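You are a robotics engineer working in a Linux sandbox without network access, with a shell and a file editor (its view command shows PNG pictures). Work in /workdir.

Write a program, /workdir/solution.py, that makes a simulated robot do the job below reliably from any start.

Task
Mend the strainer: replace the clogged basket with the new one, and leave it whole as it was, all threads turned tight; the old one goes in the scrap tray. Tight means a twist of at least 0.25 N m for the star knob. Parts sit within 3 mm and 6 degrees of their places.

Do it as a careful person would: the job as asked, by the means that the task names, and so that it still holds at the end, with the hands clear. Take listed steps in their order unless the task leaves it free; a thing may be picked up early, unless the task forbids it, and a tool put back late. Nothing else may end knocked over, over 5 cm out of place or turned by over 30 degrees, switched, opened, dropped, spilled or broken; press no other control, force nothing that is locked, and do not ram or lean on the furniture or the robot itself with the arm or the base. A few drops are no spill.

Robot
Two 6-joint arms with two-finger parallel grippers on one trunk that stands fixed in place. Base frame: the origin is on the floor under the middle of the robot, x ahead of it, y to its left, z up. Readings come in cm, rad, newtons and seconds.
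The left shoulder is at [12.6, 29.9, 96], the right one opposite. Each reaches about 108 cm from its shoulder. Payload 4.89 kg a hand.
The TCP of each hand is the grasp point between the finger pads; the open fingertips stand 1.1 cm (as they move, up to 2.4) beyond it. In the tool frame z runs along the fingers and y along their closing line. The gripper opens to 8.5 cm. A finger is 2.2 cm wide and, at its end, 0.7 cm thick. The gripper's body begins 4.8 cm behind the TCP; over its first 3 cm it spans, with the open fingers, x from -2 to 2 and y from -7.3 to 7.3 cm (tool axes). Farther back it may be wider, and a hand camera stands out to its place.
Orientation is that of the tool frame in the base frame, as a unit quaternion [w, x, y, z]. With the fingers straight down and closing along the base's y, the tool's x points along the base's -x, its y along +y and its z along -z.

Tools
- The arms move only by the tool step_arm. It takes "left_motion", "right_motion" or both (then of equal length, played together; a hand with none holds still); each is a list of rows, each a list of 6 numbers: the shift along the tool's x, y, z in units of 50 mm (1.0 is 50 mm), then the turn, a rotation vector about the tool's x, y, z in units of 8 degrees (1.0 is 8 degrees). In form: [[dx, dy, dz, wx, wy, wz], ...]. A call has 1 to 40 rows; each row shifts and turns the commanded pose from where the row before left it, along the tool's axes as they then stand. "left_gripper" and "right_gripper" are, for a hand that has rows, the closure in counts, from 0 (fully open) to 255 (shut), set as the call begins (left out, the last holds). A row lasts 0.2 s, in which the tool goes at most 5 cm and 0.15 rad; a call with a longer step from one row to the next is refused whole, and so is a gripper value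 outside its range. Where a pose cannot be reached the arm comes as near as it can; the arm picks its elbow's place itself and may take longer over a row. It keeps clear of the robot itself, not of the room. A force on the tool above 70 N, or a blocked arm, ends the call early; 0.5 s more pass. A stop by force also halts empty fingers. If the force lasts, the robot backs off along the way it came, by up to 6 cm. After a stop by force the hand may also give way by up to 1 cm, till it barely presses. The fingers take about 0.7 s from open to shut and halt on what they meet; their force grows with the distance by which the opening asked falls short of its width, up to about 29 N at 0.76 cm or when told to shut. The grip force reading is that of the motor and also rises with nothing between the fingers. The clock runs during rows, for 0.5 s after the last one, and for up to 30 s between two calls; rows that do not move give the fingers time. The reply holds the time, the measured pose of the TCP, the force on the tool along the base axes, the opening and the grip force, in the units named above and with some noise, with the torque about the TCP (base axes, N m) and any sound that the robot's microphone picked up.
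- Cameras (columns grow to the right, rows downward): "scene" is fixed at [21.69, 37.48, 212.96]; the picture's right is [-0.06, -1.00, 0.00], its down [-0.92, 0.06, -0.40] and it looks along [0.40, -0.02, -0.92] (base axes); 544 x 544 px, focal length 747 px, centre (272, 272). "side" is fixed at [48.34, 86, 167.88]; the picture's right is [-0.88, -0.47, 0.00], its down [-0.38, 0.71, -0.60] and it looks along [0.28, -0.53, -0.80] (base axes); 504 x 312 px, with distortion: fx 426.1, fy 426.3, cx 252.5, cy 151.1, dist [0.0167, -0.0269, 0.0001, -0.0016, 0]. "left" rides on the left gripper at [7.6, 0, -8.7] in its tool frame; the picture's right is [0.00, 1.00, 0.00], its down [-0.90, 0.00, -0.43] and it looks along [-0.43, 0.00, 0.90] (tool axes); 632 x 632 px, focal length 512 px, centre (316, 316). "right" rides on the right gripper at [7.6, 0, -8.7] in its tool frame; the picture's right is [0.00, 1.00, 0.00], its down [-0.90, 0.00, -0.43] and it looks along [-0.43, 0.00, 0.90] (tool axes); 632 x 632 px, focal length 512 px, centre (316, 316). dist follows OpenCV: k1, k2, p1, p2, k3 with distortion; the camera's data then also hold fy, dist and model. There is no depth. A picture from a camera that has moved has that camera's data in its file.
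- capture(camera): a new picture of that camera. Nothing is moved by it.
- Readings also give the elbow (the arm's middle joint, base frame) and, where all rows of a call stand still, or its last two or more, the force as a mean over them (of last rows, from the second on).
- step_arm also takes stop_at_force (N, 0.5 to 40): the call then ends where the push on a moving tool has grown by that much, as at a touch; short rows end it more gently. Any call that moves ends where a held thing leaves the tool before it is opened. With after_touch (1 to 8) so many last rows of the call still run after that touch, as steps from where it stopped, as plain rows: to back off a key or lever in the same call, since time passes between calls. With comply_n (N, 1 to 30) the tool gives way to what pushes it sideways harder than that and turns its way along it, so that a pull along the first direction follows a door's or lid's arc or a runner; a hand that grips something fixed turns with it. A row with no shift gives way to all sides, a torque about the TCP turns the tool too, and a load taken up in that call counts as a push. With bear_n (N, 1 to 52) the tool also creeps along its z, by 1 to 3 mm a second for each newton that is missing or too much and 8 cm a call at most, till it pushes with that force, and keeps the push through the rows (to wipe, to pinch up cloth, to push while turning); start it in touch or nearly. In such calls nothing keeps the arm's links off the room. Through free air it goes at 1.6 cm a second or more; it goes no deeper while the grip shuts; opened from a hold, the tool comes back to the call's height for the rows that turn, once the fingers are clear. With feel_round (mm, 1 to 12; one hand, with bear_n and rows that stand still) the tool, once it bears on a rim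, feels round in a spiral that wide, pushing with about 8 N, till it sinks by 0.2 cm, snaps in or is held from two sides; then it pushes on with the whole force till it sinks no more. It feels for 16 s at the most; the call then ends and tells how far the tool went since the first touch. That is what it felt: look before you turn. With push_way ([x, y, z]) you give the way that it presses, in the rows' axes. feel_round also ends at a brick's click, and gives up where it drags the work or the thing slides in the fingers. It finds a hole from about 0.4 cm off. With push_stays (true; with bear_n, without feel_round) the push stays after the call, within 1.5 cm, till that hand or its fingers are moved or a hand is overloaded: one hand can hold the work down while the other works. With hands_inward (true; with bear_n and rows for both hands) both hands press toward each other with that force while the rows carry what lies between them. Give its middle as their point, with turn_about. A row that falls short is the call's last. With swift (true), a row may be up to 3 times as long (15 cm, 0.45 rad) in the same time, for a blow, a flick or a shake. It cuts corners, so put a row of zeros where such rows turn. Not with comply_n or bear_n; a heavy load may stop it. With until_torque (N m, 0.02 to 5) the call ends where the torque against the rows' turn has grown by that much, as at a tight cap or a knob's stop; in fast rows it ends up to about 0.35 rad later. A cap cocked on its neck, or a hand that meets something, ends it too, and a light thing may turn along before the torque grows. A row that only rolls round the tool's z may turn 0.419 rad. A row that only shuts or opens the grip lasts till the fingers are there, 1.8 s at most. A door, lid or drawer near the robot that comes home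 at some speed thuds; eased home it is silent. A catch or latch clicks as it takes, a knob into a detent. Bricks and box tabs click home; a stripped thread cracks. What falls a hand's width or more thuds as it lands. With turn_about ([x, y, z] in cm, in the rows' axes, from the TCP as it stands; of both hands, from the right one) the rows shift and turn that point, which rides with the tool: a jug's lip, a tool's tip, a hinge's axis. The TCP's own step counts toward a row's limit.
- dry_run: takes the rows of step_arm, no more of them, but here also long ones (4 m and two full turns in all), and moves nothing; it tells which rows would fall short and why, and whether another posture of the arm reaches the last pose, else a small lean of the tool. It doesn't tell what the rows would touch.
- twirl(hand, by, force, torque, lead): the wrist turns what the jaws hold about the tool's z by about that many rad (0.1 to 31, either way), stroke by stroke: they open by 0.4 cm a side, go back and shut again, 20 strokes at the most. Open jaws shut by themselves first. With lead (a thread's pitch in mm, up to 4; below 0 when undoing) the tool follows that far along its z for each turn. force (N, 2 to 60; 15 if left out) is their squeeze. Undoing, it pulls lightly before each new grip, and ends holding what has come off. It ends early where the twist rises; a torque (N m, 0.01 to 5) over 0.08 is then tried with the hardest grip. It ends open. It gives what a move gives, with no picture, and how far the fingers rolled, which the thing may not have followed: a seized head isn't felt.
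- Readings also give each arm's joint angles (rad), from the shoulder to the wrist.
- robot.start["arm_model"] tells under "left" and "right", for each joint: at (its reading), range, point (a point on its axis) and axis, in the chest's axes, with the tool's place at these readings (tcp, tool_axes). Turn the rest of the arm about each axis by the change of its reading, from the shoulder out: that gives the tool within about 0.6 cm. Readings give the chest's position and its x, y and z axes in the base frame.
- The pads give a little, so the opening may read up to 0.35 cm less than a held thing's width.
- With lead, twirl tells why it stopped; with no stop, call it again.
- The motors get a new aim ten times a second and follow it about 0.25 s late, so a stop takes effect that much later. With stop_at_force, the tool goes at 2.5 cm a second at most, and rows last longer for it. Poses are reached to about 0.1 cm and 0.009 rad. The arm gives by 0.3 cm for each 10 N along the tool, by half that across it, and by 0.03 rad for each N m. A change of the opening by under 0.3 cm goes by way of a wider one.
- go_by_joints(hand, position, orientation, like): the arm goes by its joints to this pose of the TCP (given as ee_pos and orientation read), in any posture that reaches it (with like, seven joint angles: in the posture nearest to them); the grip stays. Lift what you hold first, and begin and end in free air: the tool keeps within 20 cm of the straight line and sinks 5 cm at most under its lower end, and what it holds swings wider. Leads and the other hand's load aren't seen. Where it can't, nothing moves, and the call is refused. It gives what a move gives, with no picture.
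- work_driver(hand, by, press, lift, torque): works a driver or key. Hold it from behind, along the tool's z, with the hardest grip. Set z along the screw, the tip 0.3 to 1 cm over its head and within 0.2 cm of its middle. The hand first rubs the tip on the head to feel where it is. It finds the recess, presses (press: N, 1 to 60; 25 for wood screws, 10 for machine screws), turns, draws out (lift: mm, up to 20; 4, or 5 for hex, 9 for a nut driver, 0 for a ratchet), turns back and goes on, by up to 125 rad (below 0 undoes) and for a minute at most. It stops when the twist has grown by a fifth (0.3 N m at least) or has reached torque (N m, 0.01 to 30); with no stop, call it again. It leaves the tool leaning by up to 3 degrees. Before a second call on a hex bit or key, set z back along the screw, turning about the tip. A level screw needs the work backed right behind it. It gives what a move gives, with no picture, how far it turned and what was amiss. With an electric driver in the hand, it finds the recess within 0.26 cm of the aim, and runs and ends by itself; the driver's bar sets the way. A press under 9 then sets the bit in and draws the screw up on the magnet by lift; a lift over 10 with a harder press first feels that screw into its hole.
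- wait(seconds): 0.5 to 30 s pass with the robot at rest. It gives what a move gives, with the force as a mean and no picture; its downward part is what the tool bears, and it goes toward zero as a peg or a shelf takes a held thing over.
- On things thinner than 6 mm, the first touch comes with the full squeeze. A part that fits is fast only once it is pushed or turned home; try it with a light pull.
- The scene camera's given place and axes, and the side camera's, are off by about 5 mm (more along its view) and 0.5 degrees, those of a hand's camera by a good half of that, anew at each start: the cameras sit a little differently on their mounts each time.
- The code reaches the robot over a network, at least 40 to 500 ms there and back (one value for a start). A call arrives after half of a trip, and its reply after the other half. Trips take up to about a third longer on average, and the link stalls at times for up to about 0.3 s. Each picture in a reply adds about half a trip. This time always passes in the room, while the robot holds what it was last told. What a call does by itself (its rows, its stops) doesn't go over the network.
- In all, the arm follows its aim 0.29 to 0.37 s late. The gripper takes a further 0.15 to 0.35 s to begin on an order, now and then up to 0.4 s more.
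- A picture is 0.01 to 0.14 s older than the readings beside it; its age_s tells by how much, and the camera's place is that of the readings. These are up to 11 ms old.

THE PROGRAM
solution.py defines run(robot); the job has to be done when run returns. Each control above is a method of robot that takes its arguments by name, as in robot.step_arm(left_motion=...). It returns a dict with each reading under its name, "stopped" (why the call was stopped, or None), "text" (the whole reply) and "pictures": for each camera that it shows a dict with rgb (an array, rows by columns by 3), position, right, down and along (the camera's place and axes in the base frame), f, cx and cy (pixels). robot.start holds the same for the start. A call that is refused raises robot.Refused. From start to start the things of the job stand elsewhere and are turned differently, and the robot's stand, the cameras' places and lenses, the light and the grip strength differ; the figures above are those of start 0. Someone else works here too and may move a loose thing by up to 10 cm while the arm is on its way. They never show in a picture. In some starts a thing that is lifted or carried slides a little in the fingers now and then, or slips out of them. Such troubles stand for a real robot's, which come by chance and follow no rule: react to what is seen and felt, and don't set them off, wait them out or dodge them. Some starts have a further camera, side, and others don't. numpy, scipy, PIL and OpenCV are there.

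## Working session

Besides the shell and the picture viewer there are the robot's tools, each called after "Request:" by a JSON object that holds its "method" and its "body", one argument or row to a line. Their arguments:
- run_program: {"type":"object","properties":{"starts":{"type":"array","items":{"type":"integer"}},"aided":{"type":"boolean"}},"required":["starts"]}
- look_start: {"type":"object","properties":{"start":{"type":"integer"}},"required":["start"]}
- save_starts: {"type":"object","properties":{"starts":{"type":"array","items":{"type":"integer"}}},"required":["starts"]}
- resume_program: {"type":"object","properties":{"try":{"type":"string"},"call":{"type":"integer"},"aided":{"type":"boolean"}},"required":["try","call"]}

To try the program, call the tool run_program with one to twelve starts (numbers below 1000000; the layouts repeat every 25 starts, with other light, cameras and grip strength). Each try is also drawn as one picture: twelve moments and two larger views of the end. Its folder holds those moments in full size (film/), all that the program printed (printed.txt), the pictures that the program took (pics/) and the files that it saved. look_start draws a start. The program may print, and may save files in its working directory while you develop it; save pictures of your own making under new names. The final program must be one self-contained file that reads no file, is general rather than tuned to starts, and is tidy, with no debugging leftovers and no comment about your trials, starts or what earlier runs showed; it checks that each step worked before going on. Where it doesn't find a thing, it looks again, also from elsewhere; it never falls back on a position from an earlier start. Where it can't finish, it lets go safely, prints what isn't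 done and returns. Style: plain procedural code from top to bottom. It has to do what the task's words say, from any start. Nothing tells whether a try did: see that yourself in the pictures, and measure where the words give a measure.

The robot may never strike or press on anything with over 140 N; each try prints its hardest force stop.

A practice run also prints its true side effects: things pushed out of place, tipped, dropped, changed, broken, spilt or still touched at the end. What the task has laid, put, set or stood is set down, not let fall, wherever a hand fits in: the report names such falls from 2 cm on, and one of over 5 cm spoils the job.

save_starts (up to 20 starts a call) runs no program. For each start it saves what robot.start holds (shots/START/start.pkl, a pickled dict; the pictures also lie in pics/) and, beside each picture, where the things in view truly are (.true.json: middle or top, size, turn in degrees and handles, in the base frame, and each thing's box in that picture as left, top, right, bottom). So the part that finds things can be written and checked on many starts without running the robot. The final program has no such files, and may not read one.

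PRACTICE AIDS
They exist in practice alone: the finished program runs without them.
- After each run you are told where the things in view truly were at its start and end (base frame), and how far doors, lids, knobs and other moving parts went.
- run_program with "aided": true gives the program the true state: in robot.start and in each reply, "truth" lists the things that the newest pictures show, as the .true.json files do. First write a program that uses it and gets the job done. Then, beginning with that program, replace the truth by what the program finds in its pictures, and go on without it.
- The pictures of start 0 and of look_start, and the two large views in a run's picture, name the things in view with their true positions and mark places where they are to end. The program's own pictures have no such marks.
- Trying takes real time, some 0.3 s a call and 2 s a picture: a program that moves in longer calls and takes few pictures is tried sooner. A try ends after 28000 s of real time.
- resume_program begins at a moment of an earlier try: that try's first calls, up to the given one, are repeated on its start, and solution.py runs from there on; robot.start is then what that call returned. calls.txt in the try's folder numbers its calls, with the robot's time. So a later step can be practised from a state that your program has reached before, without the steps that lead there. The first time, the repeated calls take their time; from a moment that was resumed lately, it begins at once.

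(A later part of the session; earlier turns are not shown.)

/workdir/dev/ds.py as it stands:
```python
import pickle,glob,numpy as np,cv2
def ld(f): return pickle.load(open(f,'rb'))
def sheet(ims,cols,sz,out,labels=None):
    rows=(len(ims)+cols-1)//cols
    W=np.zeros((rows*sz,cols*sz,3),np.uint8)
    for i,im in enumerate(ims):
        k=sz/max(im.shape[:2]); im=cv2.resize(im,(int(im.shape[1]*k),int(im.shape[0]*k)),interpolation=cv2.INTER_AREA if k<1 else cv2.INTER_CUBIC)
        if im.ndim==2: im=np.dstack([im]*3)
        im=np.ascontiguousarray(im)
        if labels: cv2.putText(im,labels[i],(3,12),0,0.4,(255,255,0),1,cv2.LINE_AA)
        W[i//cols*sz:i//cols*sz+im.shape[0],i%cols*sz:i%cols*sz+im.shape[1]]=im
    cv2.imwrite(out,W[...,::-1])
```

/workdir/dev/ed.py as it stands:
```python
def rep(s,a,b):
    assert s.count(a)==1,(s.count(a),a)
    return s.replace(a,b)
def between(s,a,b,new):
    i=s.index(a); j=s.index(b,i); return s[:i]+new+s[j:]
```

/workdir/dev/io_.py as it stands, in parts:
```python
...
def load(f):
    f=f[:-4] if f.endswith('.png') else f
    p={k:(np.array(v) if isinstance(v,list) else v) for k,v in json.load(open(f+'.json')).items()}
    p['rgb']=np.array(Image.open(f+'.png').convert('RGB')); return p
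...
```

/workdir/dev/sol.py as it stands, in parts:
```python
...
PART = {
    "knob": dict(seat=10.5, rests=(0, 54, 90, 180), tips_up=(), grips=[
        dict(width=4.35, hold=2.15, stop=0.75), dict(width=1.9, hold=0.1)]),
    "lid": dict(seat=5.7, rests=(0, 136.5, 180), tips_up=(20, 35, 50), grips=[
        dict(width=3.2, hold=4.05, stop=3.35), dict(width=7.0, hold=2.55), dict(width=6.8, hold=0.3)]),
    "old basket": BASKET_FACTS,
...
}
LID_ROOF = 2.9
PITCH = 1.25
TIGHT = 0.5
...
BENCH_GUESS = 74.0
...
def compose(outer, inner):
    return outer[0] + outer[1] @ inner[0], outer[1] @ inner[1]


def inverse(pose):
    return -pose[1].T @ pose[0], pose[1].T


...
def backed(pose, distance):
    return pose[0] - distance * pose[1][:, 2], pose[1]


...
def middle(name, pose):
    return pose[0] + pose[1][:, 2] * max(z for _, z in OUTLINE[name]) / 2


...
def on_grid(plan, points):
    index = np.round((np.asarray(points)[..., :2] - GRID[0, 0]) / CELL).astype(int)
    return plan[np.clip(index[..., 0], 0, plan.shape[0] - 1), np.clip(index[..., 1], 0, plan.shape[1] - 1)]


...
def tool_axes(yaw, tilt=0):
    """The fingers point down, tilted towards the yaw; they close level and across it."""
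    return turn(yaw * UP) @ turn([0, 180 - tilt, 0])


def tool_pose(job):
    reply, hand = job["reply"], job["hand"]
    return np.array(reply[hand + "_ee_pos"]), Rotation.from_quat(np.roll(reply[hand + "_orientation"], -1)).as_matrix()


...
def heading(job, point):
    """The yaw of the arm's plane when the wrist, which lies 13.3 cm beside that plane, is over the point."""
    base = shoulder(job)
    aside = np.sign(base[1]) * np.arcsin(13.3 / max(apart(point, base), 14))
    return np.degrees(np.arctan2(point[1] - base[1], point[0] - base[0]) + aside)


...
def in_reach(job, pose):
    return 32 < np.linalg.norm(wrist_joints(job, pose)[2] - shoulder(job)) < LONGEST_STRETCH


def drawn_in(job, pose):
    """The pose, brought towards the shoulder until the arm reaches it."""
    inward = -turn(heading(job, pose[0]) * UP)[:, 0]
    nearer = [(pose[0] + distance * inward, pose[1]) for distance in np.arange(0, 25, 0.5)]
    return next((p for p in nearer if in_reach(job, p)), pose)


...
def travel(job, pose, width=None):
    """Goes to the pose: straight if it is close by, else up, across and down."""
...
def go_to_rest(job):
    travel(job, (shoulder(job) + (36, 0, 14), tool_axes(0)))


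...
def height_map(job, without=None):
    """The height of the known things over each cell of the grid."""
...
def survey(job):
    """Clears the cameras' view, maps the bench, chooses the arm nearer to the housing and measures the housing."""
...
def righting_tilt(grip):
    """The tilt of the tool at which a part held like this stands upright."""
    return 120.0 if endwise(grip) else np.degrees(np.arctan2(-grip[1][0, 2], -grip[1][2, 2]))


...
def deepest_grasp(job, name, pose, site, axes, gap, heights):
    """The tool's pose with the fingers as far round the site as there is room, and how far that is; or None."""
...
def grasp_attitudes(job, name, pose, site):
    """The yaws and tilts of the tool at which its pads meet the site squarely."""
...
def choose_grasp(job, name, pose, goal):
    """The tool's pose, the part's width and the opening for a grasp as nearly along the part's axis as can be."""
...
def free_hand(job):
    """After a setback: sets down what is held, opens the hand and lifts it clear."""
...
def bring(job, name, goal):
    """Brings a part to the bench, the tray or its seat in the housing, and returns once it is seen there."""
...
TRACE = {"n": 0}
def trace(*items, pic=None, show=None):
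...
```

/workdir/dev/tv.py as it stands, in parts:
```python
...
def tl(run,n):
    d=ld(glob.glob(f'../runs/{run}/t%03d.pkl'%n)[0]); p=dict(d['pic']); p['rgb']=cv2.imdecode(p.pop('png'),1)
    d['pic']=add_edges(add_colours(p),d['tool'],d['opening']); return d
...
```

```bash
cd /workdir/runs; for r in 4013 4021; do echo "=== $r"; grep -v " housing 0\.[5-9]\| twirl" 016_start$r/trace.txt | cut -c1-150 | awk '/slip/{f=1} f' | head -75 | tail -70 | grep -v "near.*0\.[67]. " ; done
```

```text
=== 4013
  299 == old basket tray
  307 grasp old basket [86.83 24.38 82.72] tilt 0.00 width 5.40 7.40
  323 set old basket [83.08 45.25 74.41] rest 0 tilt 0.31
  325 slip old basket [85.11 33.95 94.10] 8.51 DROPPED ON PURPOSE: the held thing left the tool
  325 !! it slipped out of the fingers
  333       TRUE old basket (79.60 29.20 77.90) tilt 12
  338 wide old basket ((0.73 [80.40 29.05 74.47] 12.60) (0.42 [79.47 29.20 73.32] 1.16)) #14
  343 grasp old basket [78.76 29.20 81.70] tilt 12.49 width 5.40 7.40
  361 set old basket [83.06 45.23 74.41] rest 0 tilt 0.76
  365       TRUE old basket (83.00 45.30 86.80) tilt 1
  365 held old basket 0.60 [82.94 45.31 83.34] 0.25 [-0.00 0.04 7.42] #18
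  371 down -0.01
  378       TRUE old basket (83.10 45.10 77.80) tilt 0
  380 == new basket housing
  386 grasp new basket [77.65 -0.69 81.28] tilt 0.00 width 5.40 7.40
  406 slip new basket [83.58 15.42 94.00] 8.51 DROPPED ON PURPOSE: the held thing left the tool
  406 !! it slipped out of the fingers
  413       TRUE new basket (81.30 18.80 77.50) tilt 90
  416 wide new basket ((0.69 [81.97 15.49 76.72] 90.63)) #23
  421 ends (0.75 0.43)
  421 grasp new basket [81.23 18.75 77.29] tilt 10.00 width 6.90 8.50
  431 near new basket 0.55 [81.77 15.49 77.38] 89.32 #26
  438 slip new basket [81.11 18.94 89.71] 0.00 stopped in row 14 (left hand): the held thing left the tool; the commanded pose is now the measured one
  438 !! it slipped out of the fingers
  446       TRUE new basket (80.60 20.70 78.00) tilt 18
  450 wide new basket ((0.71 [81.45 21.16 74.66] 16.60) (0.52 [80.03 20.78 74.32] 2.39)) #27
  455 grasp new basket [79.98 20.81 79.54] tilt 16.37 width 5.40 7.40
  460 near new basket 0.54 [81.34 21.01 74.78] 16.95 #29
  471 set new basket [66.25 34.50 74.01] rest 0 tilt 3.55
  475       TRUE new basket (66.10 34.40 86.20) tilt 4
  475 held new basket 0.60 [65.97 34.66 82.75] 2.85 [0.12 0.04 5.33] #31
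  482 down -0.02
  488       TRUE new basket (66.10 34.30 77.40) tilt 0
  488 grasp new basket [66.05 34.36 81.35] tilt 0.00 width 5.40 7.40
  508       TRUE new basket (86.90 24.30 90.10) tilt 0
  508 held new basket 0.70 [86.93 24.34 86.57] 0.48 [-0.06 0.07 7.40] #35
  515       TRUE new basket (86.90 24.20 80.30) tilt 1
  515 held new basket 0.74 [86.79 24.21 76.80] 0.50 [-0.00 0.08 7.38] #36
  518 lined [-0.02 0.01 0.03]
  522 touch -0.04 [0.07 0.05 -1.53] (-0.10 -0.90 1.40)
  528       TRUE new basket (87.00 24.40 78.70) tilt 0
  528 near new basket 0.80 [86.93 24.41 75.37] 0.20 #37
  528 == lid housing
  531 near lid 0.24 [75.11 19.36 78.28] 134.72 #38
  537 wide lid ((0.62 [76.13 19.27 78.32] 133.88) (0.36 [85.95 24.39 80.07] 1.87)) #39
  541 near lid 0.53 [76.11 19.26 78.34] 134.11 #40
  541 grasp lid [75.02 19.01 78.76] tilt 55.00 width 6.80 8.50
  550 near lid 0.53 [76.08 19.25 78.41] 134.08 #42
  553 !! the fingers didn't close on it
  566 near lid 0.34 [72.62 18.54 78.36] 135.14 #43
  572 wide lid ((0.68 [72.26 18.49 78.57] 176.84) (0.37 [85.72 24.12 79.57] 1.21)) #44
=== 4021
  296 == old basket tray
  304 near old basket 0.81 [87.02 32.41 75.38] 0.29 #11
  304 grasp old basket [86.99 32.41 82.73] tilt 0.00 width 5.40 7.40
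  321 set old basket [76.53 55.75 74.39] rest 0 tilt 0.44
  326 slip old basket [76.43 55.73 94.22] 8.50 DROPPED ON PURPOSE: the held thing left the tool
  326 !! it slipped out of the fingers
  332       TRUE old basket (77.30 53.10 77.80) tilt 0
  334 wide old basket ((0.78 [77.39 53.14 74.35] 0.49)) #14
  337 grasp old basket [77.32 53.12 81.77] tilt 0.00 width 5.40 7.40
  353 set old basket [76.51 55.75 74.39] rest 0 tilt 0.95
  356       TRUE old basket (76.60 55.70 86.70) tilt 1
  356 held old basket 0.60 [76.61 55.68 83.24] 0.22 [-0.23 -0.03 7.35] #18
  363 down 0.00
  368       TRUE old basket (76.40 55.80 77.80) tilt 0
  371 == new basket housing
  378 grasp new basket [80.57 -0.20 81.27] tilt 0.00 width 5.40 7.40
  382 near new basket 0.09 [83.53 -2.17 73.92] 0.29 #21
  382 !! it has moved
  396 near new basket 0.19 [84.01 -3.10 73.87] 1.58 #22
  399 wide new basket ((0.76 [87.48 -5.35 73.79] 0.45)) #23
  402 grasp new basket [87.11 -5.14 81.42] tilt 10.00 width 5.40 7.40
  420 slip new basket [86.94 26.61 94.12] 8.52 DROPPED ON PURPOSE: the held thing left the tool
  420 !! it slipped out of the fingers
  427       TRUE new basket (84.40 17.80 77.40) tilt 0
  430 wide new basket ((0.76 [84.55 17.75 73.74] 0.18)) #27
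  434 grasp new basket [84.47 17.84 81.29] tilt 0.00 width 5.40 7.40
  451       TRUE new basket (86.80 32.40 90.20) tilt 0
  451 held new basket 0.69 [86.86 32.40 86.66] 0.12 [-0.14 -0.01 7.23] #31
  460       TRUE new basket (86.90 32.50 80.30) tilt 0
  460 held new basket 0.74 [86.95 32.54 76.81] 0.31 [-0.05 -0.01 7.21] #32
  469 lined [0.03 -0.01 -0.05]
  472 touch -0.05 [-0.07 0.01 -1.54] (0.00 -0.80 -0.80)
  477       TRUE new basket (87.00 32.50 78.70) tilt 0
  477 == lid housing
  481 grasp lid [79.64 24.99 80.17] tilt 7.86 width 3.20 5.20
  498 slip lid [87.42 32.36 93.13] 8.52 DROPPED ON PURPOSE: the held thing left the tool
  498 !! it slipped out of the fingers
  505       TRUE lid (78.90 23.70 76.40) tilt 180
  508 wide lid ((0.70 [78.89 23.72 78.86] 179.44) (0.38 [85.99 32.73 79.68] 0.87)) #37
  512 grasp lid [78.98 23.70 78.26] tilt 55.00 width 6.80 8.50
  520 near lid 0.40 [79.72 23.81 78.65] 178.27 #39
  520 !! it has moved
  532 grasp lid [78.91 23.71 78.26] tilt 55.00 width 6.80 8.50
  540 near lid 0.54 [78.78 23.69 78.81] 178.62 #41
  543 near lid 0.41 [79.02 23.69 78.72] 179.91 #42
  543 !! it has moved
  556 grasp lid [78.96 23.69 78.26] tilt 55.00 width 6.80 8.50
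  563 near lid 0.39 [79.96 23.89 78.61] 178.03 #44
  563 !! it has moved
```

```bash
cd /workdir/runs; for r in 4013 4021; do echo "=== $r"; cut -c1-130 016_start$r/trace.txt | grep -v " housing 0\.[5-9]" | awk '$1>560' | head -40; done; for r in 4012 4015 4016; do echo == $r; grep -A2 "slip " 016_start$r/trace.txt | cut -c1-110| grep -v '!!'; done
```

```text
=== 4013
  566 near lid 0.34 [72.62 18.54 78.36] 135.14 #43
  572 wide lid ((0.68 [72.26 18.49 78.57] 176.84) (0.37 [85.72 24.12 79.57] 1.21)) #44
  576 near lid 0.60 [72.26 18.49 78.70] 178.65 #45
  576 grasp lid [71.80 18.69 78.76] tilt 55.00 width 6.80 8.50
  583 near lid 0.66 [72.26 18.50 78.77] 179.46 #46
  586 near lid 0.29 [72.35 18.46 78.74] 179.83 #47
  586 !! it has moved
  600 near lid 0.61 [72.29 18.48 78.61] 178.16 #48
  600 grasp lid [72.39 18.43 76.10] tilt 55.00 width 7.00 8.50
  608 near lid 0.55 [72.29 18.45 78.77] 179.09 #49
  611 near lid 0.53 [72.29 18.44 78.78] 179.47 #50
  615 !! the fingers didn't close on it
  629 near lid 0.61 [72.24 18.47 78.63] 178.31 #51
  629 grasp lid [72.32 18.45 76.10] tilt 55.00 width 7.00 8.50
  638 near lid 0.55 [72.25 18.44 78.64] 178.36 #52
  641 near lid 0.55 [72.35 18.22 78.88] 176.43 #53
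  645 !! the fingers didn't close on it
  660 near lid 0.58 [72.26 18.48 78.66] 178.30 #54
  660 grasp lid [71.75 18.71 78.76] tilt 55.00 width 6.80 8.50
  667 near lid 0.62 [72.25 18.53 78.77] 179.47 #55
  670 near lid 0.28 [72.36 18.50 78.75] 179.80 #56
  670 !! it has moved
  683 near lid 0.57 [72.29 18.50 78.60] 177.76 #57
  683 grasp lid [72.42 18.44 76.10] tilt 55.00 width 7.00 8.50
  691 near lid 0.49 [72.26 18.51 78.62] 178.49 #58
  695 near lid 0.60 [72.42 18.35 78.83] 176.38 #59
  699 !! the fingers didn't close on it
  713 near lid 0.60 [72.40 18.55 78.64] 178.22 #60
  713 grasp lid [71.87 18.79 78.76] tilt 55.00 width 6.80 8.50
  720 near lid 0.61 [72.42 18.64 78.76] 179.46 #61
  724 near lid 0.23 [72.43 18.59 78.75] 179.90 #62
  724 !! it has moved
  737 near lid 0.61 [72.41 18.61 78.62] 178.30 #63
  737 grasp lid [72.51 18.55 76.10] tilt 55.00 width 7.00 8.50
  745 near lid 0.56 [72.41 18.56 78.65] 178.43 #64
  748 near lid 0.55 [72.49 18.49 78.73] 176.80 #65
  753 !! the fingers didn't close on it
  768 near lid 0.60 [72.47 18.63 78.59] 178.02 #66
  768 grasp lid [72.58 18.58 76.10] tilt 55.00 width 7.00 8.50
  776 near lid 0.55 [72.48 18.63 78.63] 178.32 #67
=== 4021
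  563 near lid 0.39 [79.96 23.89 78.61] 178.03 #44
  563 !! it has moved
  575 near lid 0.60 [78.91 23.69 78.62] 178.32 #45
  575 grasp lid [79.01 23.69 78.26] tilt 55.00 width 6.80 8.50
  583 near lid 0.42 [79.76 23.82 78.65] 178.31 #46
  583 !! it has moved
  595 near lid 0.61 [78.93 23.70 78.59] 178.11 #47
  595 grasp lid [78.98 23.70 78.26] tilt 55.00 width 6.80 8.50
  602 near lid 0.50 [79.35 23.76 78.69] 178.57 #48
  606 near lid 0.25 [79.02 23.88 78.68] 178.85 #49
  606 !! it has moved
  618 near lid 0.61 [79.03 23.89 78.57] 178.01 #50
  618 grasp lid [79.06 23.89 78.26] tilt 55.00 width 6.80 8.50
  626 near lid 0.43 [79.89 24.05 78.65] 178.23 #51
  626 !! it has moved
  638 near lid 0.60 [79.00 23.90 78.57] 178.16 #52
  638 grasp lid [79.02 23.90 78.26] tilt 55.00 width 6.80 8.50
  645 near lid 0.44 [79.62 23.99 78.69] 178.41 #53
  645 !! it has moved
  657 near lid 0.60 [79.01 23.88 78.59] 178.21 #54
  657 grasp lid [79.07 23.87 78.26] tilt 55.00 width 6.80 8.50
  665 near lid 0.43 [79.86 24.03 78.64] 178.29 #55
  665 !! it has moved
  677 near lid 0.58 [78.94 23.89 78.57] 176.51 #56
  677 grasp lid [78.97 23.89 78.26] tilt 55.00 width 6.80 8.50
  684 near lid 0.45 [78.83 23.90 78.84] 178.05 #57
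  688 near lid 0.43 [79.10 23.89 78.71] 179.79 #58
  694 !! the fingers didn't close on it
  706 near lid 0.61 [79.02 23.88 78.60] 178.32 #59
  706 grasp lid [79.09 23.87 78.26] tilt 55.00 width 6.80 8.50
  713 near lid 0.43 [79.86 24.03 78.68] 178.32 #60
  713 !! it has moved
  726 near lid 0.58 [78.94 23.88 78.57] 176.78 #61
  726 grasp lid [78.98 23.88 78.26] tilt 55.00 width 6.80 8.50
  732 near lid 0.43 [78.75 23.87 78.88] 177.50 #62
  736 near lid 0.50 [79.06 23.88 78.73] 179.65 #63
  740 !! the fingers didn't close on it
  753 near lid 0.59 [79.01 23.88 78.59] 178.21 #64
  753 grasp lid [79.06 23.88 78.26] tilt 55.00 width 6.80 8.50
  760 near lid 0.46 [79.70 24.05 78.67] 178.42 #65
== 4012
  251 slip knob [77.86 -39.73 90.25] 8.53 DROPPED ON PURPOSE: the held thing left the tool
  258       TRUE knob (78.30 -42.00 75.40) tilt 0
--
  285 slip lid [79.72 -28.10 92.60] 8.52 DROPPED ON PURPOSE: the held thing left the tool
  292       TRUE lid (68.40 59.60 2.80) tilt 135
== 4015
  266 slip knob [74.21 10.37 90.19] 8.51 DROPPED ON PURPOSE: the held thing left the tool
  275       TRUE knob (74.20 9.40 75.60) tilt 52
--
  307 slip lid [74.63 0.42 92.51] 8.54 DROPPED ON PURPOSE: the held thing left the tool
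  315       TRUE lid (76.40 -3.90 76.40) tilt 180
--
  356 slip old basket [79.79 40.94 94.14] 8.50 DROPPED ON PURPOSE: the held thing left the tool
  365       TRUE old basket (79.50 37.10 77.40) tilt 0
--
  392 slip old basket [79.49 37.02 93.54] 0.00 stopped in row 14 (left hand): the held thing left the tool; th
  401       TRUE old basket (79.90 35.80 77.40) tilt 0
--
  487 slip new basket [68.98 36.74 91.59] 8.48 DROPPED ON PURPOSE: the held thing left the tool
  496       TRUE new basket (130.60 92.90 2.70) tilt 90
== 4016
  283 slip lid [65.83 31.63 92.60] 8.50 DROPPED ON PURPOSE: the held thing left the tool
  290       TRUE lid (-11.40 47.20 2.40) tilt 0
```

```bash
cd /workdir/dev; mkdir -p /tmp/v; python tv.py 016_start4009 22 23 24 016_start4010 25 26 27
```

```text
(no output)
```

View /tmp/v/a.png

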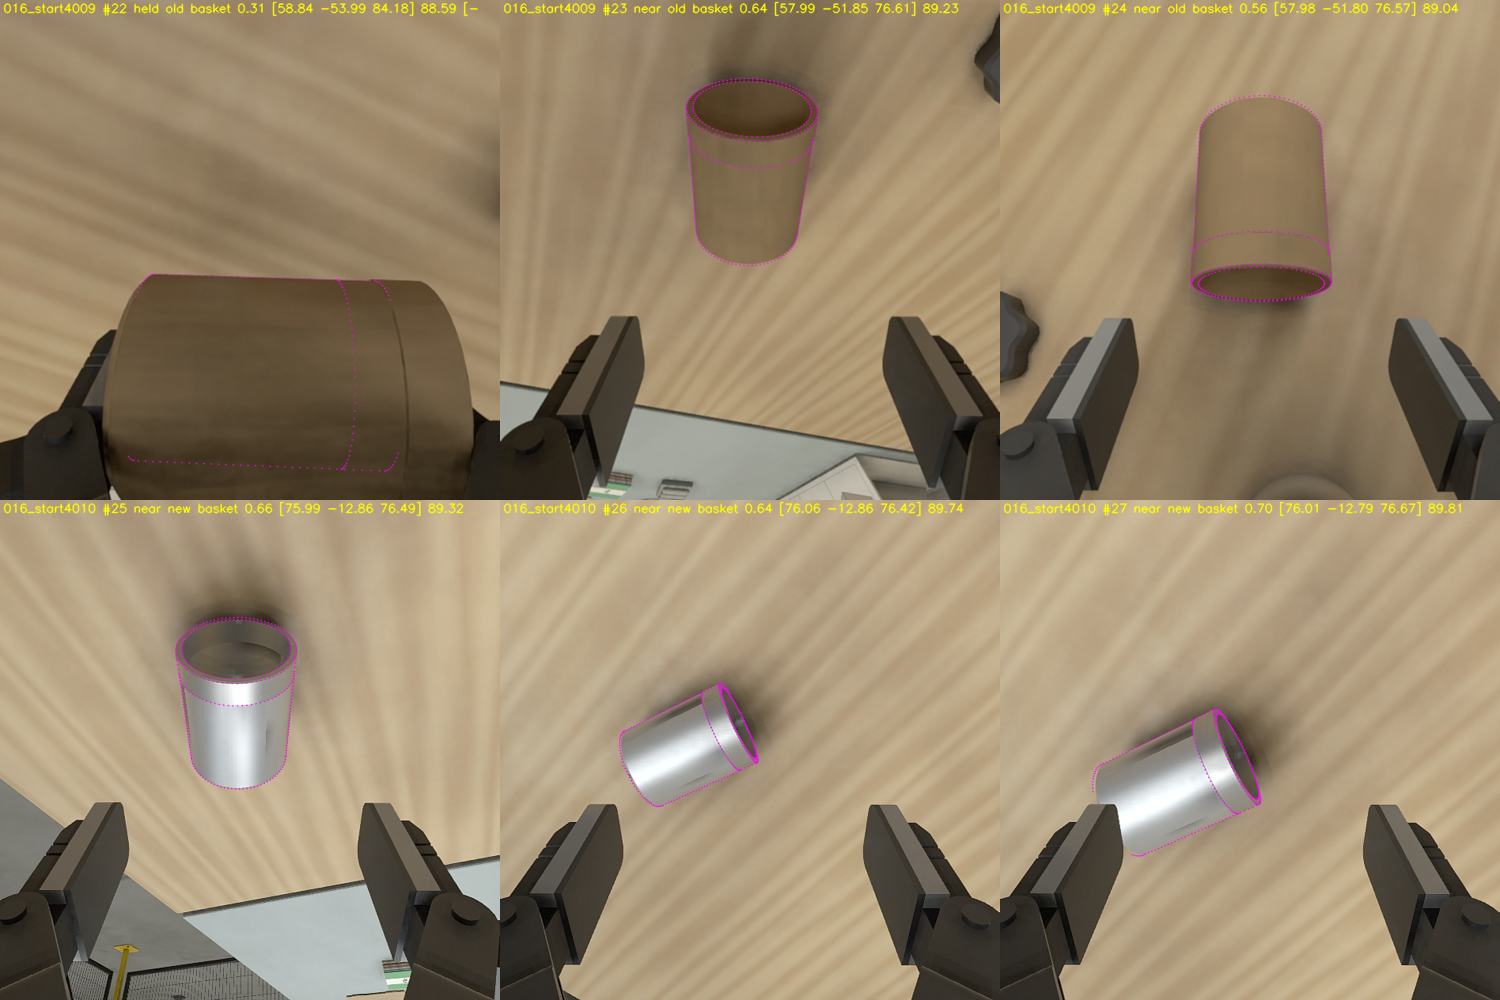

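```bash
cd /workdir/runs; awk 'NR<4' 016_start4010/calls.txt | cut -c1-300; tail -32 016_start4010/calls.txt | cut -c1-200; cat 016_start4010/printed.txt; cd ../dev; python - <<'E'
from tv import *
for n in (25,26,27):
    d=tl('016_start4010',n); t=d['tool']; print(n,t[0].round(1),t[1][:,2].round(2),t[1][:,1].round(2), d['show'][1][1][:,2].round(2))
for n in (23,24):
    d=tl('016_start4009',n); t=d['tool']; print(n,t[0].round(1),t[1][:,2].round(2),t[1][:,1].round(2), d['show'][1][1][:,2].round(2), {k:v[0].round(1) for k,v in d['poses'].items()})
st=ld('../shots/10/start.pkl'); print(st['arm_model']['left'])
E
```

```text
1 2.1 s step_arm
2 6.3 s step_arm
3 6.7 s capture
119 466.8 s step_arm
120 467.2 s capture
121 473.0 s step_arm
122 473.3 s capture
123 478.9 s step_arm
124 479.3 s capture
125 484.1 s step_arm
126 485.3 s step_arm
127 485.7 s capture
128 489.5 s step_arm
129 489.9 s capture
130 491.8 s step_arm
131 493.5 s step_arm
132 494.8 s step_arm
133 496.0 s step_arm
134 497.3 s step_arm
135 498.6 s step_arm
136 500.1 s step_arm
137 502.1 s step_arm
138 504.5 s wait
139 506.5 s step_arm
140 507.9 s step_arm
141 513.4 s step_arm
142 513.7 s capture
143 517.7 s step_arm
144 518.0 s capture
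145 524.2 s step_arm
146 524.6 s capture
147 527.3 s wait
148 528.5 s step_arm
149 531.1 s step_arm
150 535.6 s step_arm
The lid: it slipped out of the fingers; trying again.
The old basket: it slipped out of the fingers; trying again.
The new basket: it slipped out of the fingers; trying again.
The new basket: the fingers didn't close on it; trying again.
Stopped: the housing is no longer to be seen. Not done: new basket to the housing, lid to the housing, knob to the housing, old basket to the tray.
25 [79.1 -6.8 87.3] [-0.14 -0.31 -0.94] [ 0.92 -0.39 -0.  ] [0.4  0.92 0.01]
26 [79.  -6.  91.8] [-0.07  0.09 -0.99] [0.76 0.65 0.  ] [0.4  0.92 0.  ]
27 [78.6 -5.6 87.3] [-0.07  0.09 -0.99] [0.76 0.65 0.  ] [0.4  0.92 0.  ]
23 [ 60.4 -47.6  87.8] [-0.13 -0.31 -0.94] [ 0.92 -0.38 -0.  ] [0.42 0.91 0.01] {'housing': array([ 80.2, -31.1,  74.1]), 'lid': array([ 77.1, -17.6,  74. ]), 'new basket': array([ 63.6, -36.2,  74.1]), 'knob': array([ 72.4, -48.7,  77. ]), 'old basket': array([ 57.8, -53.5,  76.5])}
24 [ 62.3 -42.2  81.2] [-0.3  -0.64 -0.71] [-0.91  0.42  0.  ] [0.42 0.91 0.02] {'housing': array([ 80.2, -31.1,  74.1]), 'lid': array([ 77.1, -17.6,  74. ]), 'new basket': array([ 63.6, -36.2,  74.1]), 'knob': array([ 72.4, -48.7,  77. ]), 'old basket': array([ 58. , -51.9,  76.6])}
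{'at': [-0.40998, -0.11449, 0.0, 1.89874, 1.78425, 1.5708, -0.41033], 'range': [[-2.96706, 2.96706], [-1.65806, 1.95477], [0.0, 0.0], [0.03491, 2.86234], [-1.15192, 4.76475], [-2.96706, 2.96706], [-3.05433, 3.05433]], 'point': [[6.0, 42.0, 0.0], [11.5, 29.34, 0.0], [11.5, 29.34, 0.0], [1.83, 39.42, 42.22], [36.96, 54.69, 33.92], [42.02, 43.04, 33.92], [51.2, 47.03, 23.92]], 'axis': [[0.0, 0.0, -1.0], [-0.3986, 0.9171, 0.0], [0.0, 0.0, 0.0], [-0.3986, 0.9171, 0.0], [0.3986, -0.9171, 0.0], [0.9171, 0.3986, 0.0], [-0.0001, 0.0, 1.0]], 'slides': [False, False, False, False, False, False, False], 'tcp': [51.2, 47.03, 9.72], 'tool_axes': [[-1.0, 0.0004, -0.0001], [0.0004, 1.0, 0.0], [0.0001, 0.0, -1.0]]}
```

```bash
cd /workdir/dev; cat > probe.py <<'E'


def run(robot):
    import pickle, gzip
    job = pickle.load(gzip.open("/workdir/runs/016_start4010/state0439.pkl.gz"))
    job.update(robot=robot, reply=robot.start, overviews={})
    job["card"] = np.float32(job["card"])
    TRACE["job"] = job
    job["aim"] = tool_pose(job)
    d = pickle.load(open("/workdir/runs/016_start4010/t025.pkl", "rb"))
    pose = d["show"][1]
    job["poses"] = d["poses"]
    job["robot"].start["arm_model"] = pickle.load(open("/workdir/shots/10/start.pkl", "rb"))["arm_model"]
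    grasp, job["width"], width = choose_grasp(job, "new basket", pose, "housing")
    print(grasp, job["reply"]["left_joint angles"])
    plain = robot.step_arm
    class R:
        start = robot.start
        def step_arm(s, **kw):
            print(len(kw["left_motion"]), robot.dry_run(left_motion=kw["left_motion"])["text"])
            r = plain(**kw)
            print(r["text"])
            return r
    job["robot"] = R()
    travel(job, drawn_in(job, backed(grasp, 4.5)), width)
E
cat sol.py probe.py > ../solution.py
```

```text
(no output)
```

Request:
{"method": "resume_program", "body": {
  "try": "016_start4010",
  "call": 124,
  "aided": true
}}

```text
start 4010: the program crashed; ended at 480 s after 0 calls; force stops 0; side effects: ps basket old was dropped, not set down; picture: runs/017_start4010/film.png
truly, at the start (base frame, cm): strainer housing middle [88.8, 22.7, 79.8], turned -107.0 degrees; basket middle [84.3, 5.1, 77.4], turned 53.0 degrees; strainer lid middle [88.8, 22.7, 82.1], turned -107.0 degrees; star knob middle [88.8, 22.7, 86.0], turned -107.0 degrees; scrap top [74.4, 51.9, 74.4], turned -97.0 degrees
truly, at the end (base frame, cm): strainer housing middle [88.8, 22.7, 79.8], turned -107.0 degrees; basket middle [77.5, -9.6, 76.7], turned -23.0 degrees; strainer lid middle [74.5, 25.2, 76.8], turned 147.0 degrees; star knob middle [68.1, 33.2, 75.4], turned -77.0 degrees; clogged basket middle [74.8, 52.1, 77.8], turned -80.0 degrees; scrap top [74.4, 51.9, 74.4], turned -97.0 degrees
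Traceback (most recent call last):
  File "solution.py", line 1311, in run
    job = pickle.load(gzip.open("/workdir/runs/016_start4010/state0439.pkl.gz"))
                      ~~~~~~~~~^^^^^^^^^^^^^^^^^^^^^^^^^^^^^^^^^^^^^^^^^^^^^^^^
FileNotFoundError: [Errno 2] No such file or directory: '/workdir/runs/016_start4010/state0439.pkl.gz'
```

```bash
cd /workdir/dev; cat > mkres.py <<'E'
"""usage: mkres.py RUN STATE_TIME BODYFILE|STEP [tNNN]  -> writes ../solution.py that resumes from that job state"""
import sys, pickle, gzip, base64, zlib, glob, os
import numpy as np
run, t, body = sys.argv[1:4]
job = pickle.load(gzip.open(f"../runs/{run}/state%04d.pkl.gz" % int(t)))
k = int(run.split("start")[1]) % 25
extra = {}
if len(sys.argv) > 4:
    d = pickle.load(open(f"../runs/{run}/t%03d.pkl" % int(sys.argv[4]), "rb"))
    job["poses"] = d["poses"]; extra["show"] = d["show"]
blob = base64.b64encode(zlib.compress(pickle.dumps((job, extra)))).decode()
src = open("sol.py").read()
src += f'''

BLOB = "{blob}"


def resumed(robot):
    import pickle, zlib, base64
    job, extra = pickle.loads(zlib.decompress(base64.b64decode(BLOB)))
    job = dict(new_job(robot), **job)
    job["card"] = np.float32(job["card"])
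    job["aim"] = tool_pose(job)
    TRACE["job"] = job
    return job, extra
'''
if os.path.exists(body):
    src += open(body).read()
else:
    src += f'''

def run(robot):
    job, extra = resumed(robot)
    job["held"] = None
    free_hand(job)
    work(job, STEPS[{int(body)}:])
'''
open("../solution.py", "w").write(src)
E
python - <<'E'
from ed import *
s=open('part2.py').read()
i=s.index('def run(robot):')
s=s[:i]+'''def new_job(robot):
    return dict(robot=robot, reply=robot.start, bench=BENCH_GUESS, mount=np.zeros(6), poses={}, tray=None,
                held=None, tight=False, dropped=False, taken=[], overviews={})


def work(job, steps):
    robot, steps = job["robot"], list(steps)
    try:
        if not job["poses"]:
            survey(job)
        while steps:
            trace("==", *steps[0])
            bring(job, *steps[0])
            steps.pop(0)
        print("The strainer is mended.")
    except (LookupError, RuntimeError, robot.Refused) as trouble:
        print(f"Stopped: {trouble}. Not done: " + ", ".join(f"{name} to the {goal}" for name, goal in steps) + ".")
        free_hand(job)
    try:
        go_to_rest(job)
    except (RuntimeError, robot.Refused) as trouble:
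        print(f"The arm hasn't reached its rest: {trouble}.")


def run(robot):
    job = new_job(robot)
    TRACE["job"] = job
    work(job, STEPS)
'''
open('part2.py','w').write(s)
s=open('part1.py').read()
s=rep(s,'LID_ROOF = 2.9\n','''STEPS = [("knob", "bench"), ("lid", "bench"), ("old basket", "tray"),
         ("new basket", "housing"), ("lid", "housing"), ("knob", "housing"), ("old basket", "tray")]
LID_ROOF = 2.9
''')
open('part1.py','w').write(s)
E
cat > probe.py <<'E'


def run(robot):
    job, extra = resumed(robot)
    pose = extra["show"][1]
    print(list(robot.start))
    grasp, job["width"], width = choose_grasp(job, "new basket", pose, "housing")
    print(grasp, job["reply"]["left_joint angles"])
    plain = robot.step_arm
    class R:
        start = robot.start
        def step_arm(s, **kw):
            print(len(kw["left_motion"]), robot.dry_run(left_motion=kw["left_motion"])["text"])
            r = plain(**kw)
            print(r["text"])
            return r
    job["robot"] = R()
    travel(job, drawn_in(job, backed(grasp, 4.5)), width)
E
cat part1.py part2.py trace.py > sol.py; python mkres.py 016_start4010 439 probe.py 25
```

```text
Traceback (most recent call last):
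  File "/workdir/dev/mkres.py", line 5, in <module>
    job = pickle.load(gzip.open(f"../runs/{run}/state%04d.pkl.gz" % int(t)))
                      ~~~~~~~~~^^^^^^^^^^^^^^^^^^^^^^^^^^^^^^^^^^^^^^^^^^^^
FileNotFoundError: [Errno 2] No such file or directory: '../runs/016_start4010/state0439.pkl.gz'
```

Request:
{"method": "resume_program", "body": {
  "try": "016_start4010",
  "call": 124,
  "aided": true
}}

```text
start 4010: the program crashed; ended at 480 s after 0 calls; force stops 0; side effects: ps basket old was dropped, not set down; picture: runs/018_start4010/film.png
truly, at the start (base frame, cm): strainer housing middle [88.8, 22.7, 79.8], turned -107.0 degrees; basket middle [84.3, 5.1, 77.4], turned 53.0 degrees; strainer lid middle [88.8, 22.7, 82.1], turned -107.0 degrees; star knob middle [88.8, 22.7, 86.0], turned -107.0 degrees; scrap top [74.4, 51.9, 74.4], turned -97.0 degrees
truly, at the end (base frame, cm): strainer housing middle [88.8, 22.7, 79.8], turned -107.0 degrees; basket middle [77.5, -9.6, 76.7], turned -23.0 degrees; strainer lid middle [74.5, 25.2, 76.8], turned 147.0 degrees; star knob middle [68.1, 33.2, 75.4], turned -77.0 degrees; clogged basket middle [74.8, 52.1, 77.8], turned -80.0 degrees; scrap top [74.4, 51.9, 74.4], turned -97.0 degrees
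Traceback (most recent call last):
  File "solution.py", line 1311, in run
    job = pickle.load(gzip.open("/workdir/runs/016_start4010/state0439.pkl.gz"))
                      ~~~~~~~~~^^^^^^^^^^^^^^^^^^^^^^^^^^^^^^^^^^^^^^^^^^^^^^^^
FileNotFoundError: [Errno 2] No such file or directory: '/workdir/runs/016_start4010/state0439.pkl.gz'
```

```bash
cd /workdir/dev; python - <<'E'
from ed import *
s=open('mkres.py').read()
s=rep(s,'''job = pickle.load(gzip.open(f"../runs/{run}/state%04d.pkl.gz" % int(t)))''','''job = pickle.load(gzip.open(min(glob.glob(f"../runs/{run}/state*.gz"), key=lambda f: abs(int(f[-11:-7]) - int(t)))))''')
open('mkres.py','w').write(s)
E
python mkres.py 016_start4010 439 probe.py 25; ls -la ../solution.py
```

```text
-rw-r--r-- 1 agent agent 85881 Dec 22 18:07 ../solution.py
```

Request:
{"method": "resume_program", "body": {
  "try": "016_start4010",
  "call": 124,
  "aided": true
}}

```text
start 4010: the program ran to its end; ended at 486 s after 4 calls; force stops 0; side effects: ps basket old was dropped, not set down; picture: runs/019_start4010/film.png
truly, at the start (base frame, cm): strainer housing middle [88.8, 22.7, 79.8], turned -107.0 degrees; basket middle [84.3, 5.1, 77.4], turned 53.0 degrees; strainer lid middle [88.8, 22.7, 82.1], turned -107.0 degrees; star knob middle [88.8, 22.7, 86.0], turned -107.0 degrees; scrap top [74.4, 51.9, 74.4], turned -97.0 degrees
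truly, at the end (base frame, cm): strainer housing middle [88.8, 22.7, 79.8], turned -107.0 degrees; basket middle [77.5, -9.6, 76.7], turned -23.0 degrees; strainer lid middle [74.5, 25.2, 76.8], turned 147.0 degrees; star knob middle [68.1, 33.2, 75.4], turned -77.0 degrees; clogged basket middle [74.8, 52.1, 77.8], turned -80.0 degrees; scrap top [74.4, 51.9, 74.4], turned -97.0 degrees
'left_elbow', 'right_ee_pos', 'right_orientation', 'right_force', 'right_torque', 'right_opening', 'right_gripper_force', 'right_joint angles', 'right_elbow', 'chest position', 'chest axes', 'taken', 'truth', 'pictures', 'arm_model']
(array([77.98036974, -8.27348615, 76.54455687]), array([[-0.22798365, -0.91761198, -0.3255944 ],
       [-0.52632061,  0.39747737, -0.75166373],
       [ 0.81915204,  0.        , -0.57357644]])) [0.34, 1.065, 0.0, 0.667, 1.705, 1.223, -1.639]
40 left hand would fall short: row 15, 16, 17, 18, 19, 20, 21, 22, 23, 24, 25, 26, 27, 28, 29, 30, 31, 32, 35, 36, 37, 38, 39 (row 15: joint 3 at its end (1 is at the shoulder); short by 0.1 cm and 0.122 rad; another posture of the arm reaches the last pose)
clock: 484.1
left_ee_pos: [78.98, -5.96, 91.94]
left_orientation: [-0.05, 0.413, 0.909, 0.024]
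left_force: [-0.3, 0.7, -0.1]
left_torque: [-0.02, -0.02, 0.01]
left_opening: 7.45
left_gripper_force: 0.1
left_joint angles: [0.44, 1.281, 0.0, 0.061, 1.243, 1.616, -0.412]
left_elbow: [42.7, 23.77, 108.06]
left hand out of reach, approached as far as the arm can: row 15 (row 15: joint 3 at its end (1 is at the shoulder); short by 0.2 cm and 0.122 rad)
right_ee_pos: [41.75, -42.16, 109.99]
right_orientation: [0.0, 0.0, 1.0, 0.0]
right_force: [-0.1, -0.3, 0.5]
right_torque: [0.02, 0.0, -0.02]
right_opening: 8.52
right_gripper_force: 0.0
right_joint angles: [-0.389, -0.387, 0.0, 1.988, 1.6, 1.571, -0.387]
right_elbow: [-8.58, -35.45, 135.32]
left joints allow a turn about the tool's z of: [2.618, -3.316]
chest position: [0.01, 0.0, 96.0]
chest axes: [[1.0, 0.0, 0.0], [0.0, 1.0, 0.0], [0.0, 0.0, 1.0]]
1 every row is in reach
clock: 485.7
left_ee_pos: [78.95, -5.95, 91.91]
left_orientation: [-0.051, 0.414, 0.909, 0.024]
left_force: [-0.5, 0.0, 0.0]
left_mean force: [0.26, -0.21, -0.19]
left_torque: [0.01, 0.0, 0.02]
left_opening: 7.45
left_gripper_force: 0.0
left_joint angles: [0.44, 1.283, 0.0, 0.059, 1.241, 1.616, -0.412]
left_elbow: [42.7, 23.77, 108.06]
right_ee_pos: [41.74, -42.16, 109.99]
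right_orientation: [0.0, 0.0, 1.0, 0.0]
right_force: [-0.2, -0.5, 0.0]
right_mean force: [-0.02, -0.1, -0.03]
right_torque: [-0.03, 0.03, -0.02]
right_opening: 8.52
right_gripper_force: 0.0
right_joint angles: [-0.389, -0.387, 0.0, 1.988, 1.6, 1.571, -0.387]
right_elbow: [-8.58, -35.45, 135.32]
left joints allow a turn about the tool's z of: [2.618, -3.316]
chest position: [0.01, 0.0, 96.0]
chest axes: [[1.0, 0.0, 0.0], [0.0, 1.0, 0.0], [0.0, 0.0, 1.0]]
```

```bash
cd /workdir/runs; for f in 01[016]_start*/trace.txt; do awk -v f=${f%/*} '/ grasp /{g=$0} / slip /&&!/PURPOSE/{print f, g; print "      ", $0}' $f | cut -c1-125; done
```

```text
011_start3006   353 grasp new basket [82.92 -3.81 81.29] tilt 0.00 width 5.40 7.40
         368 slip new basket [82.46 -3.55 85.85] 0.00 stopped in row 8 (left hand): the held thing left the tool; the command
011_start3006   431 grasp lid [73.59 41.99 79.80] tilt 0.00 width 3.20 5.20
         446 slip lid [73.49 41.97 89.31] 0.02 stopped in row 12 (left hand): the held thing left the tool; the commanded pos
011_start3015   307 grasp old basket [78.33 25.15 82.73] tilt 0.00 width 5.40 7.40
         321 slip old basket [78.33 25.18 88.61] 0.00 stopped in row 14 (left hand): the held thing left the tool; the comman
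011_start3017   286 grasp lid [91.67 31.26 85.65] tilt 0.00 width 3.20 5.20
         308 slip lid [73.76 24.20 84.35] 0.00 stopped in row 5 (left hand): the held thing left the tool; the commanded pose
011_start3018   308 grasp old basket [92.35 29.14 82.72] tilt 0.00 width 5.40 7.40
         324 slip old basket [92.35 29.35 94.01] 0.00 stopped in row 25 (left hand): the held thing left the tool; the comman
011_start3018   384 grasp new basket [85.27 7.67 81.20] tilt 0.00 width 5.40 7.40
         398 slip new basket [85.20 7.69 91.65] 0.01 stopped in row 13 (left hand): the held thing left the tool; the command
011_start3018   453 grasp lid [76.77 18.04 79.73] tilt 0.00 width 3.20 5.20
         468 slip lid [76.78 18.14 89.22] 0.00 stopped in row 12 (left hand): the held thing left the tool; the commanded pos
016_start4005   344 grasp new basket [71.46 4.98 81.20] tilt 0.00 width 5.40 7.40
         361 slip new basket [71.43 4.95 94.05] 0.01 stopped in row 14 (left hand): the held thing left the tool; the command
016_start4007   416 grasp new basket [84.51 -10.88 81.43] tilt 10.00 width 5.40 7.40
         430 slip new basket [83.49 -10.36 89.70] 0.01 stopped in row 11 (left hand): the held thing left the tool; the comma
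016_start4013   421 grasp new basket [81.23 18.75 77.29] tilt 10.00 width 6.90 8.50
         438 slip new basket [81.11 18.94 89.71] 0.00 stopped in row 14 (left hand): the held thing left the tool; the comman
016_start4015   372 grasp old basket [79.50 37.10 81.49] tilt 0.00 width 5.40 7.40
         392 slip old basket [79.49 37.02 93.54] 0.00 stopped in row 14 (left hand): the held thing left the tool; the comman
```

```bash
cd /workdir/dev; cat > pl.py <<'E'
from tv import *
import sol,types,gzip,pickle
sol.trace=lambda *a,**k:None
def statejob(run,t,n):
    job=pickle.load(gzip.open(min(glob.glob(f"../runs/{run}/state*.gz"), key=lambda f: abs(int(f[-11:-7]) - int(t)))))
    k=int(run.split('start')[1])%25; st=ld(f'../shots/{k}/start.pkl')
    job=dict(new_job(types.SimpleNamespace(start=st)),**job); job['card']=np.float32(job['card']); job['held']=None
    d=tl(run,n); job['poses']=d['poses']; name,pose=d['show']; job['poses'][name]=pose
    return job,name,pose
if __name__=='__main__':
  for run,t,n in (('016_start4005',410,24),('016_start4013',528,40)):
    job,name,pose=statejob(run,t,n); H=height_map(job,name); ahead=heading(job,pose[0])
    print(run,name,pose[0].round(1),pose[1][:,2].round(2),'ahead',round(ahead),'card at',on_grid(job['card'],middle(name,pose)))
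    for site in PART[name]['grips']:
        out=[]
        for sw,tilt in grasp_attitudes(job,name,pose,site):
            ax=tool_axes(ahead+sw,tilt); f=deepest_grasp(job,name,pose,site,ax,0.8,H)
            if f and tilt%15==10: out.append('%d/%d:d%.1f r%d s%d'%(sw,tilt,f[1],in_reach(job,f[0]),righting_tilt(compose(inverse(f[0]),pose))))
        print(' ',site,out)
    if run.endswith('5'):
        im=np.uint8(np.clip((height_map(job)-74)*12,0,255)); im=np.dstack([im,im,np.maximum(im,80*job['wood']).astype(np.uint8)])[::-1,::-1]
        cv2.imwrite('/tmp/v/b.png',im)
E
python pl.py; python - <<'E'
from PIL import Image
import glob
a=Image.open('/tmp/v/b.png'); f=sorted(glob.glob('/workdir/runs/016_start4005/film/*'))[-1]; b=Image.open(f); print(f,b.size)
b.thumbnail((700,500)); o=Image.new('RGB',(a.width+b.width,500)); o.paste(a,(0,0)); o.paste(b,(a.width,0)); o.save('/tmp/v/a.png')
E
```

```text
016_start4005 new basket [96.9 24.8 76.7] [ 0.53 -0.85 -0.03] ahead -2 card at 0.0
  {'width': 5.4, 'hold': 6.2, 'stop': 5.15} []
  {'width': 5.4, 'hold': 5.0} []
  {'width': 5.4, 'hold': 1.9} []
  {'width': 6.9, 'hold': 3.45, 'endwise': True} []
016_start4013 lid [76.1 19.3 78.3] [-0.7  -0.16 -0.7 ] ahead -8 card at 0.0
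  {'width': 3.2, 'hold': 4.05, 'stop': 3.35} ['20/-20:d0.9 r1 s-154', '20/-5:d1.2 r1 s-139', '20/10:d1.1 r1 s-124', '20/25:d0.9 r1 s-109', '20/40:d0.7 r1 s-94']
  {'width': 7.0, 'hold': 2.55} ['20/40:d1.0 r1 s-94']
  {'width': 6.8, 'hold': 0.3} ['20/-35:d2.3 r1 s-169', '20/-20:d3.7 r1 s-154', '20/-5:d3.8 r1 s-139', '20/10:d3.7 r1 s-124', '20/25:d3.4 r1 s-109', '20/40:d0.5 r1 s-94', '20/55:d0.3 r1 s-79']
/workdir/runs/016_start4005/film/11_573s.png (640, 400)
```

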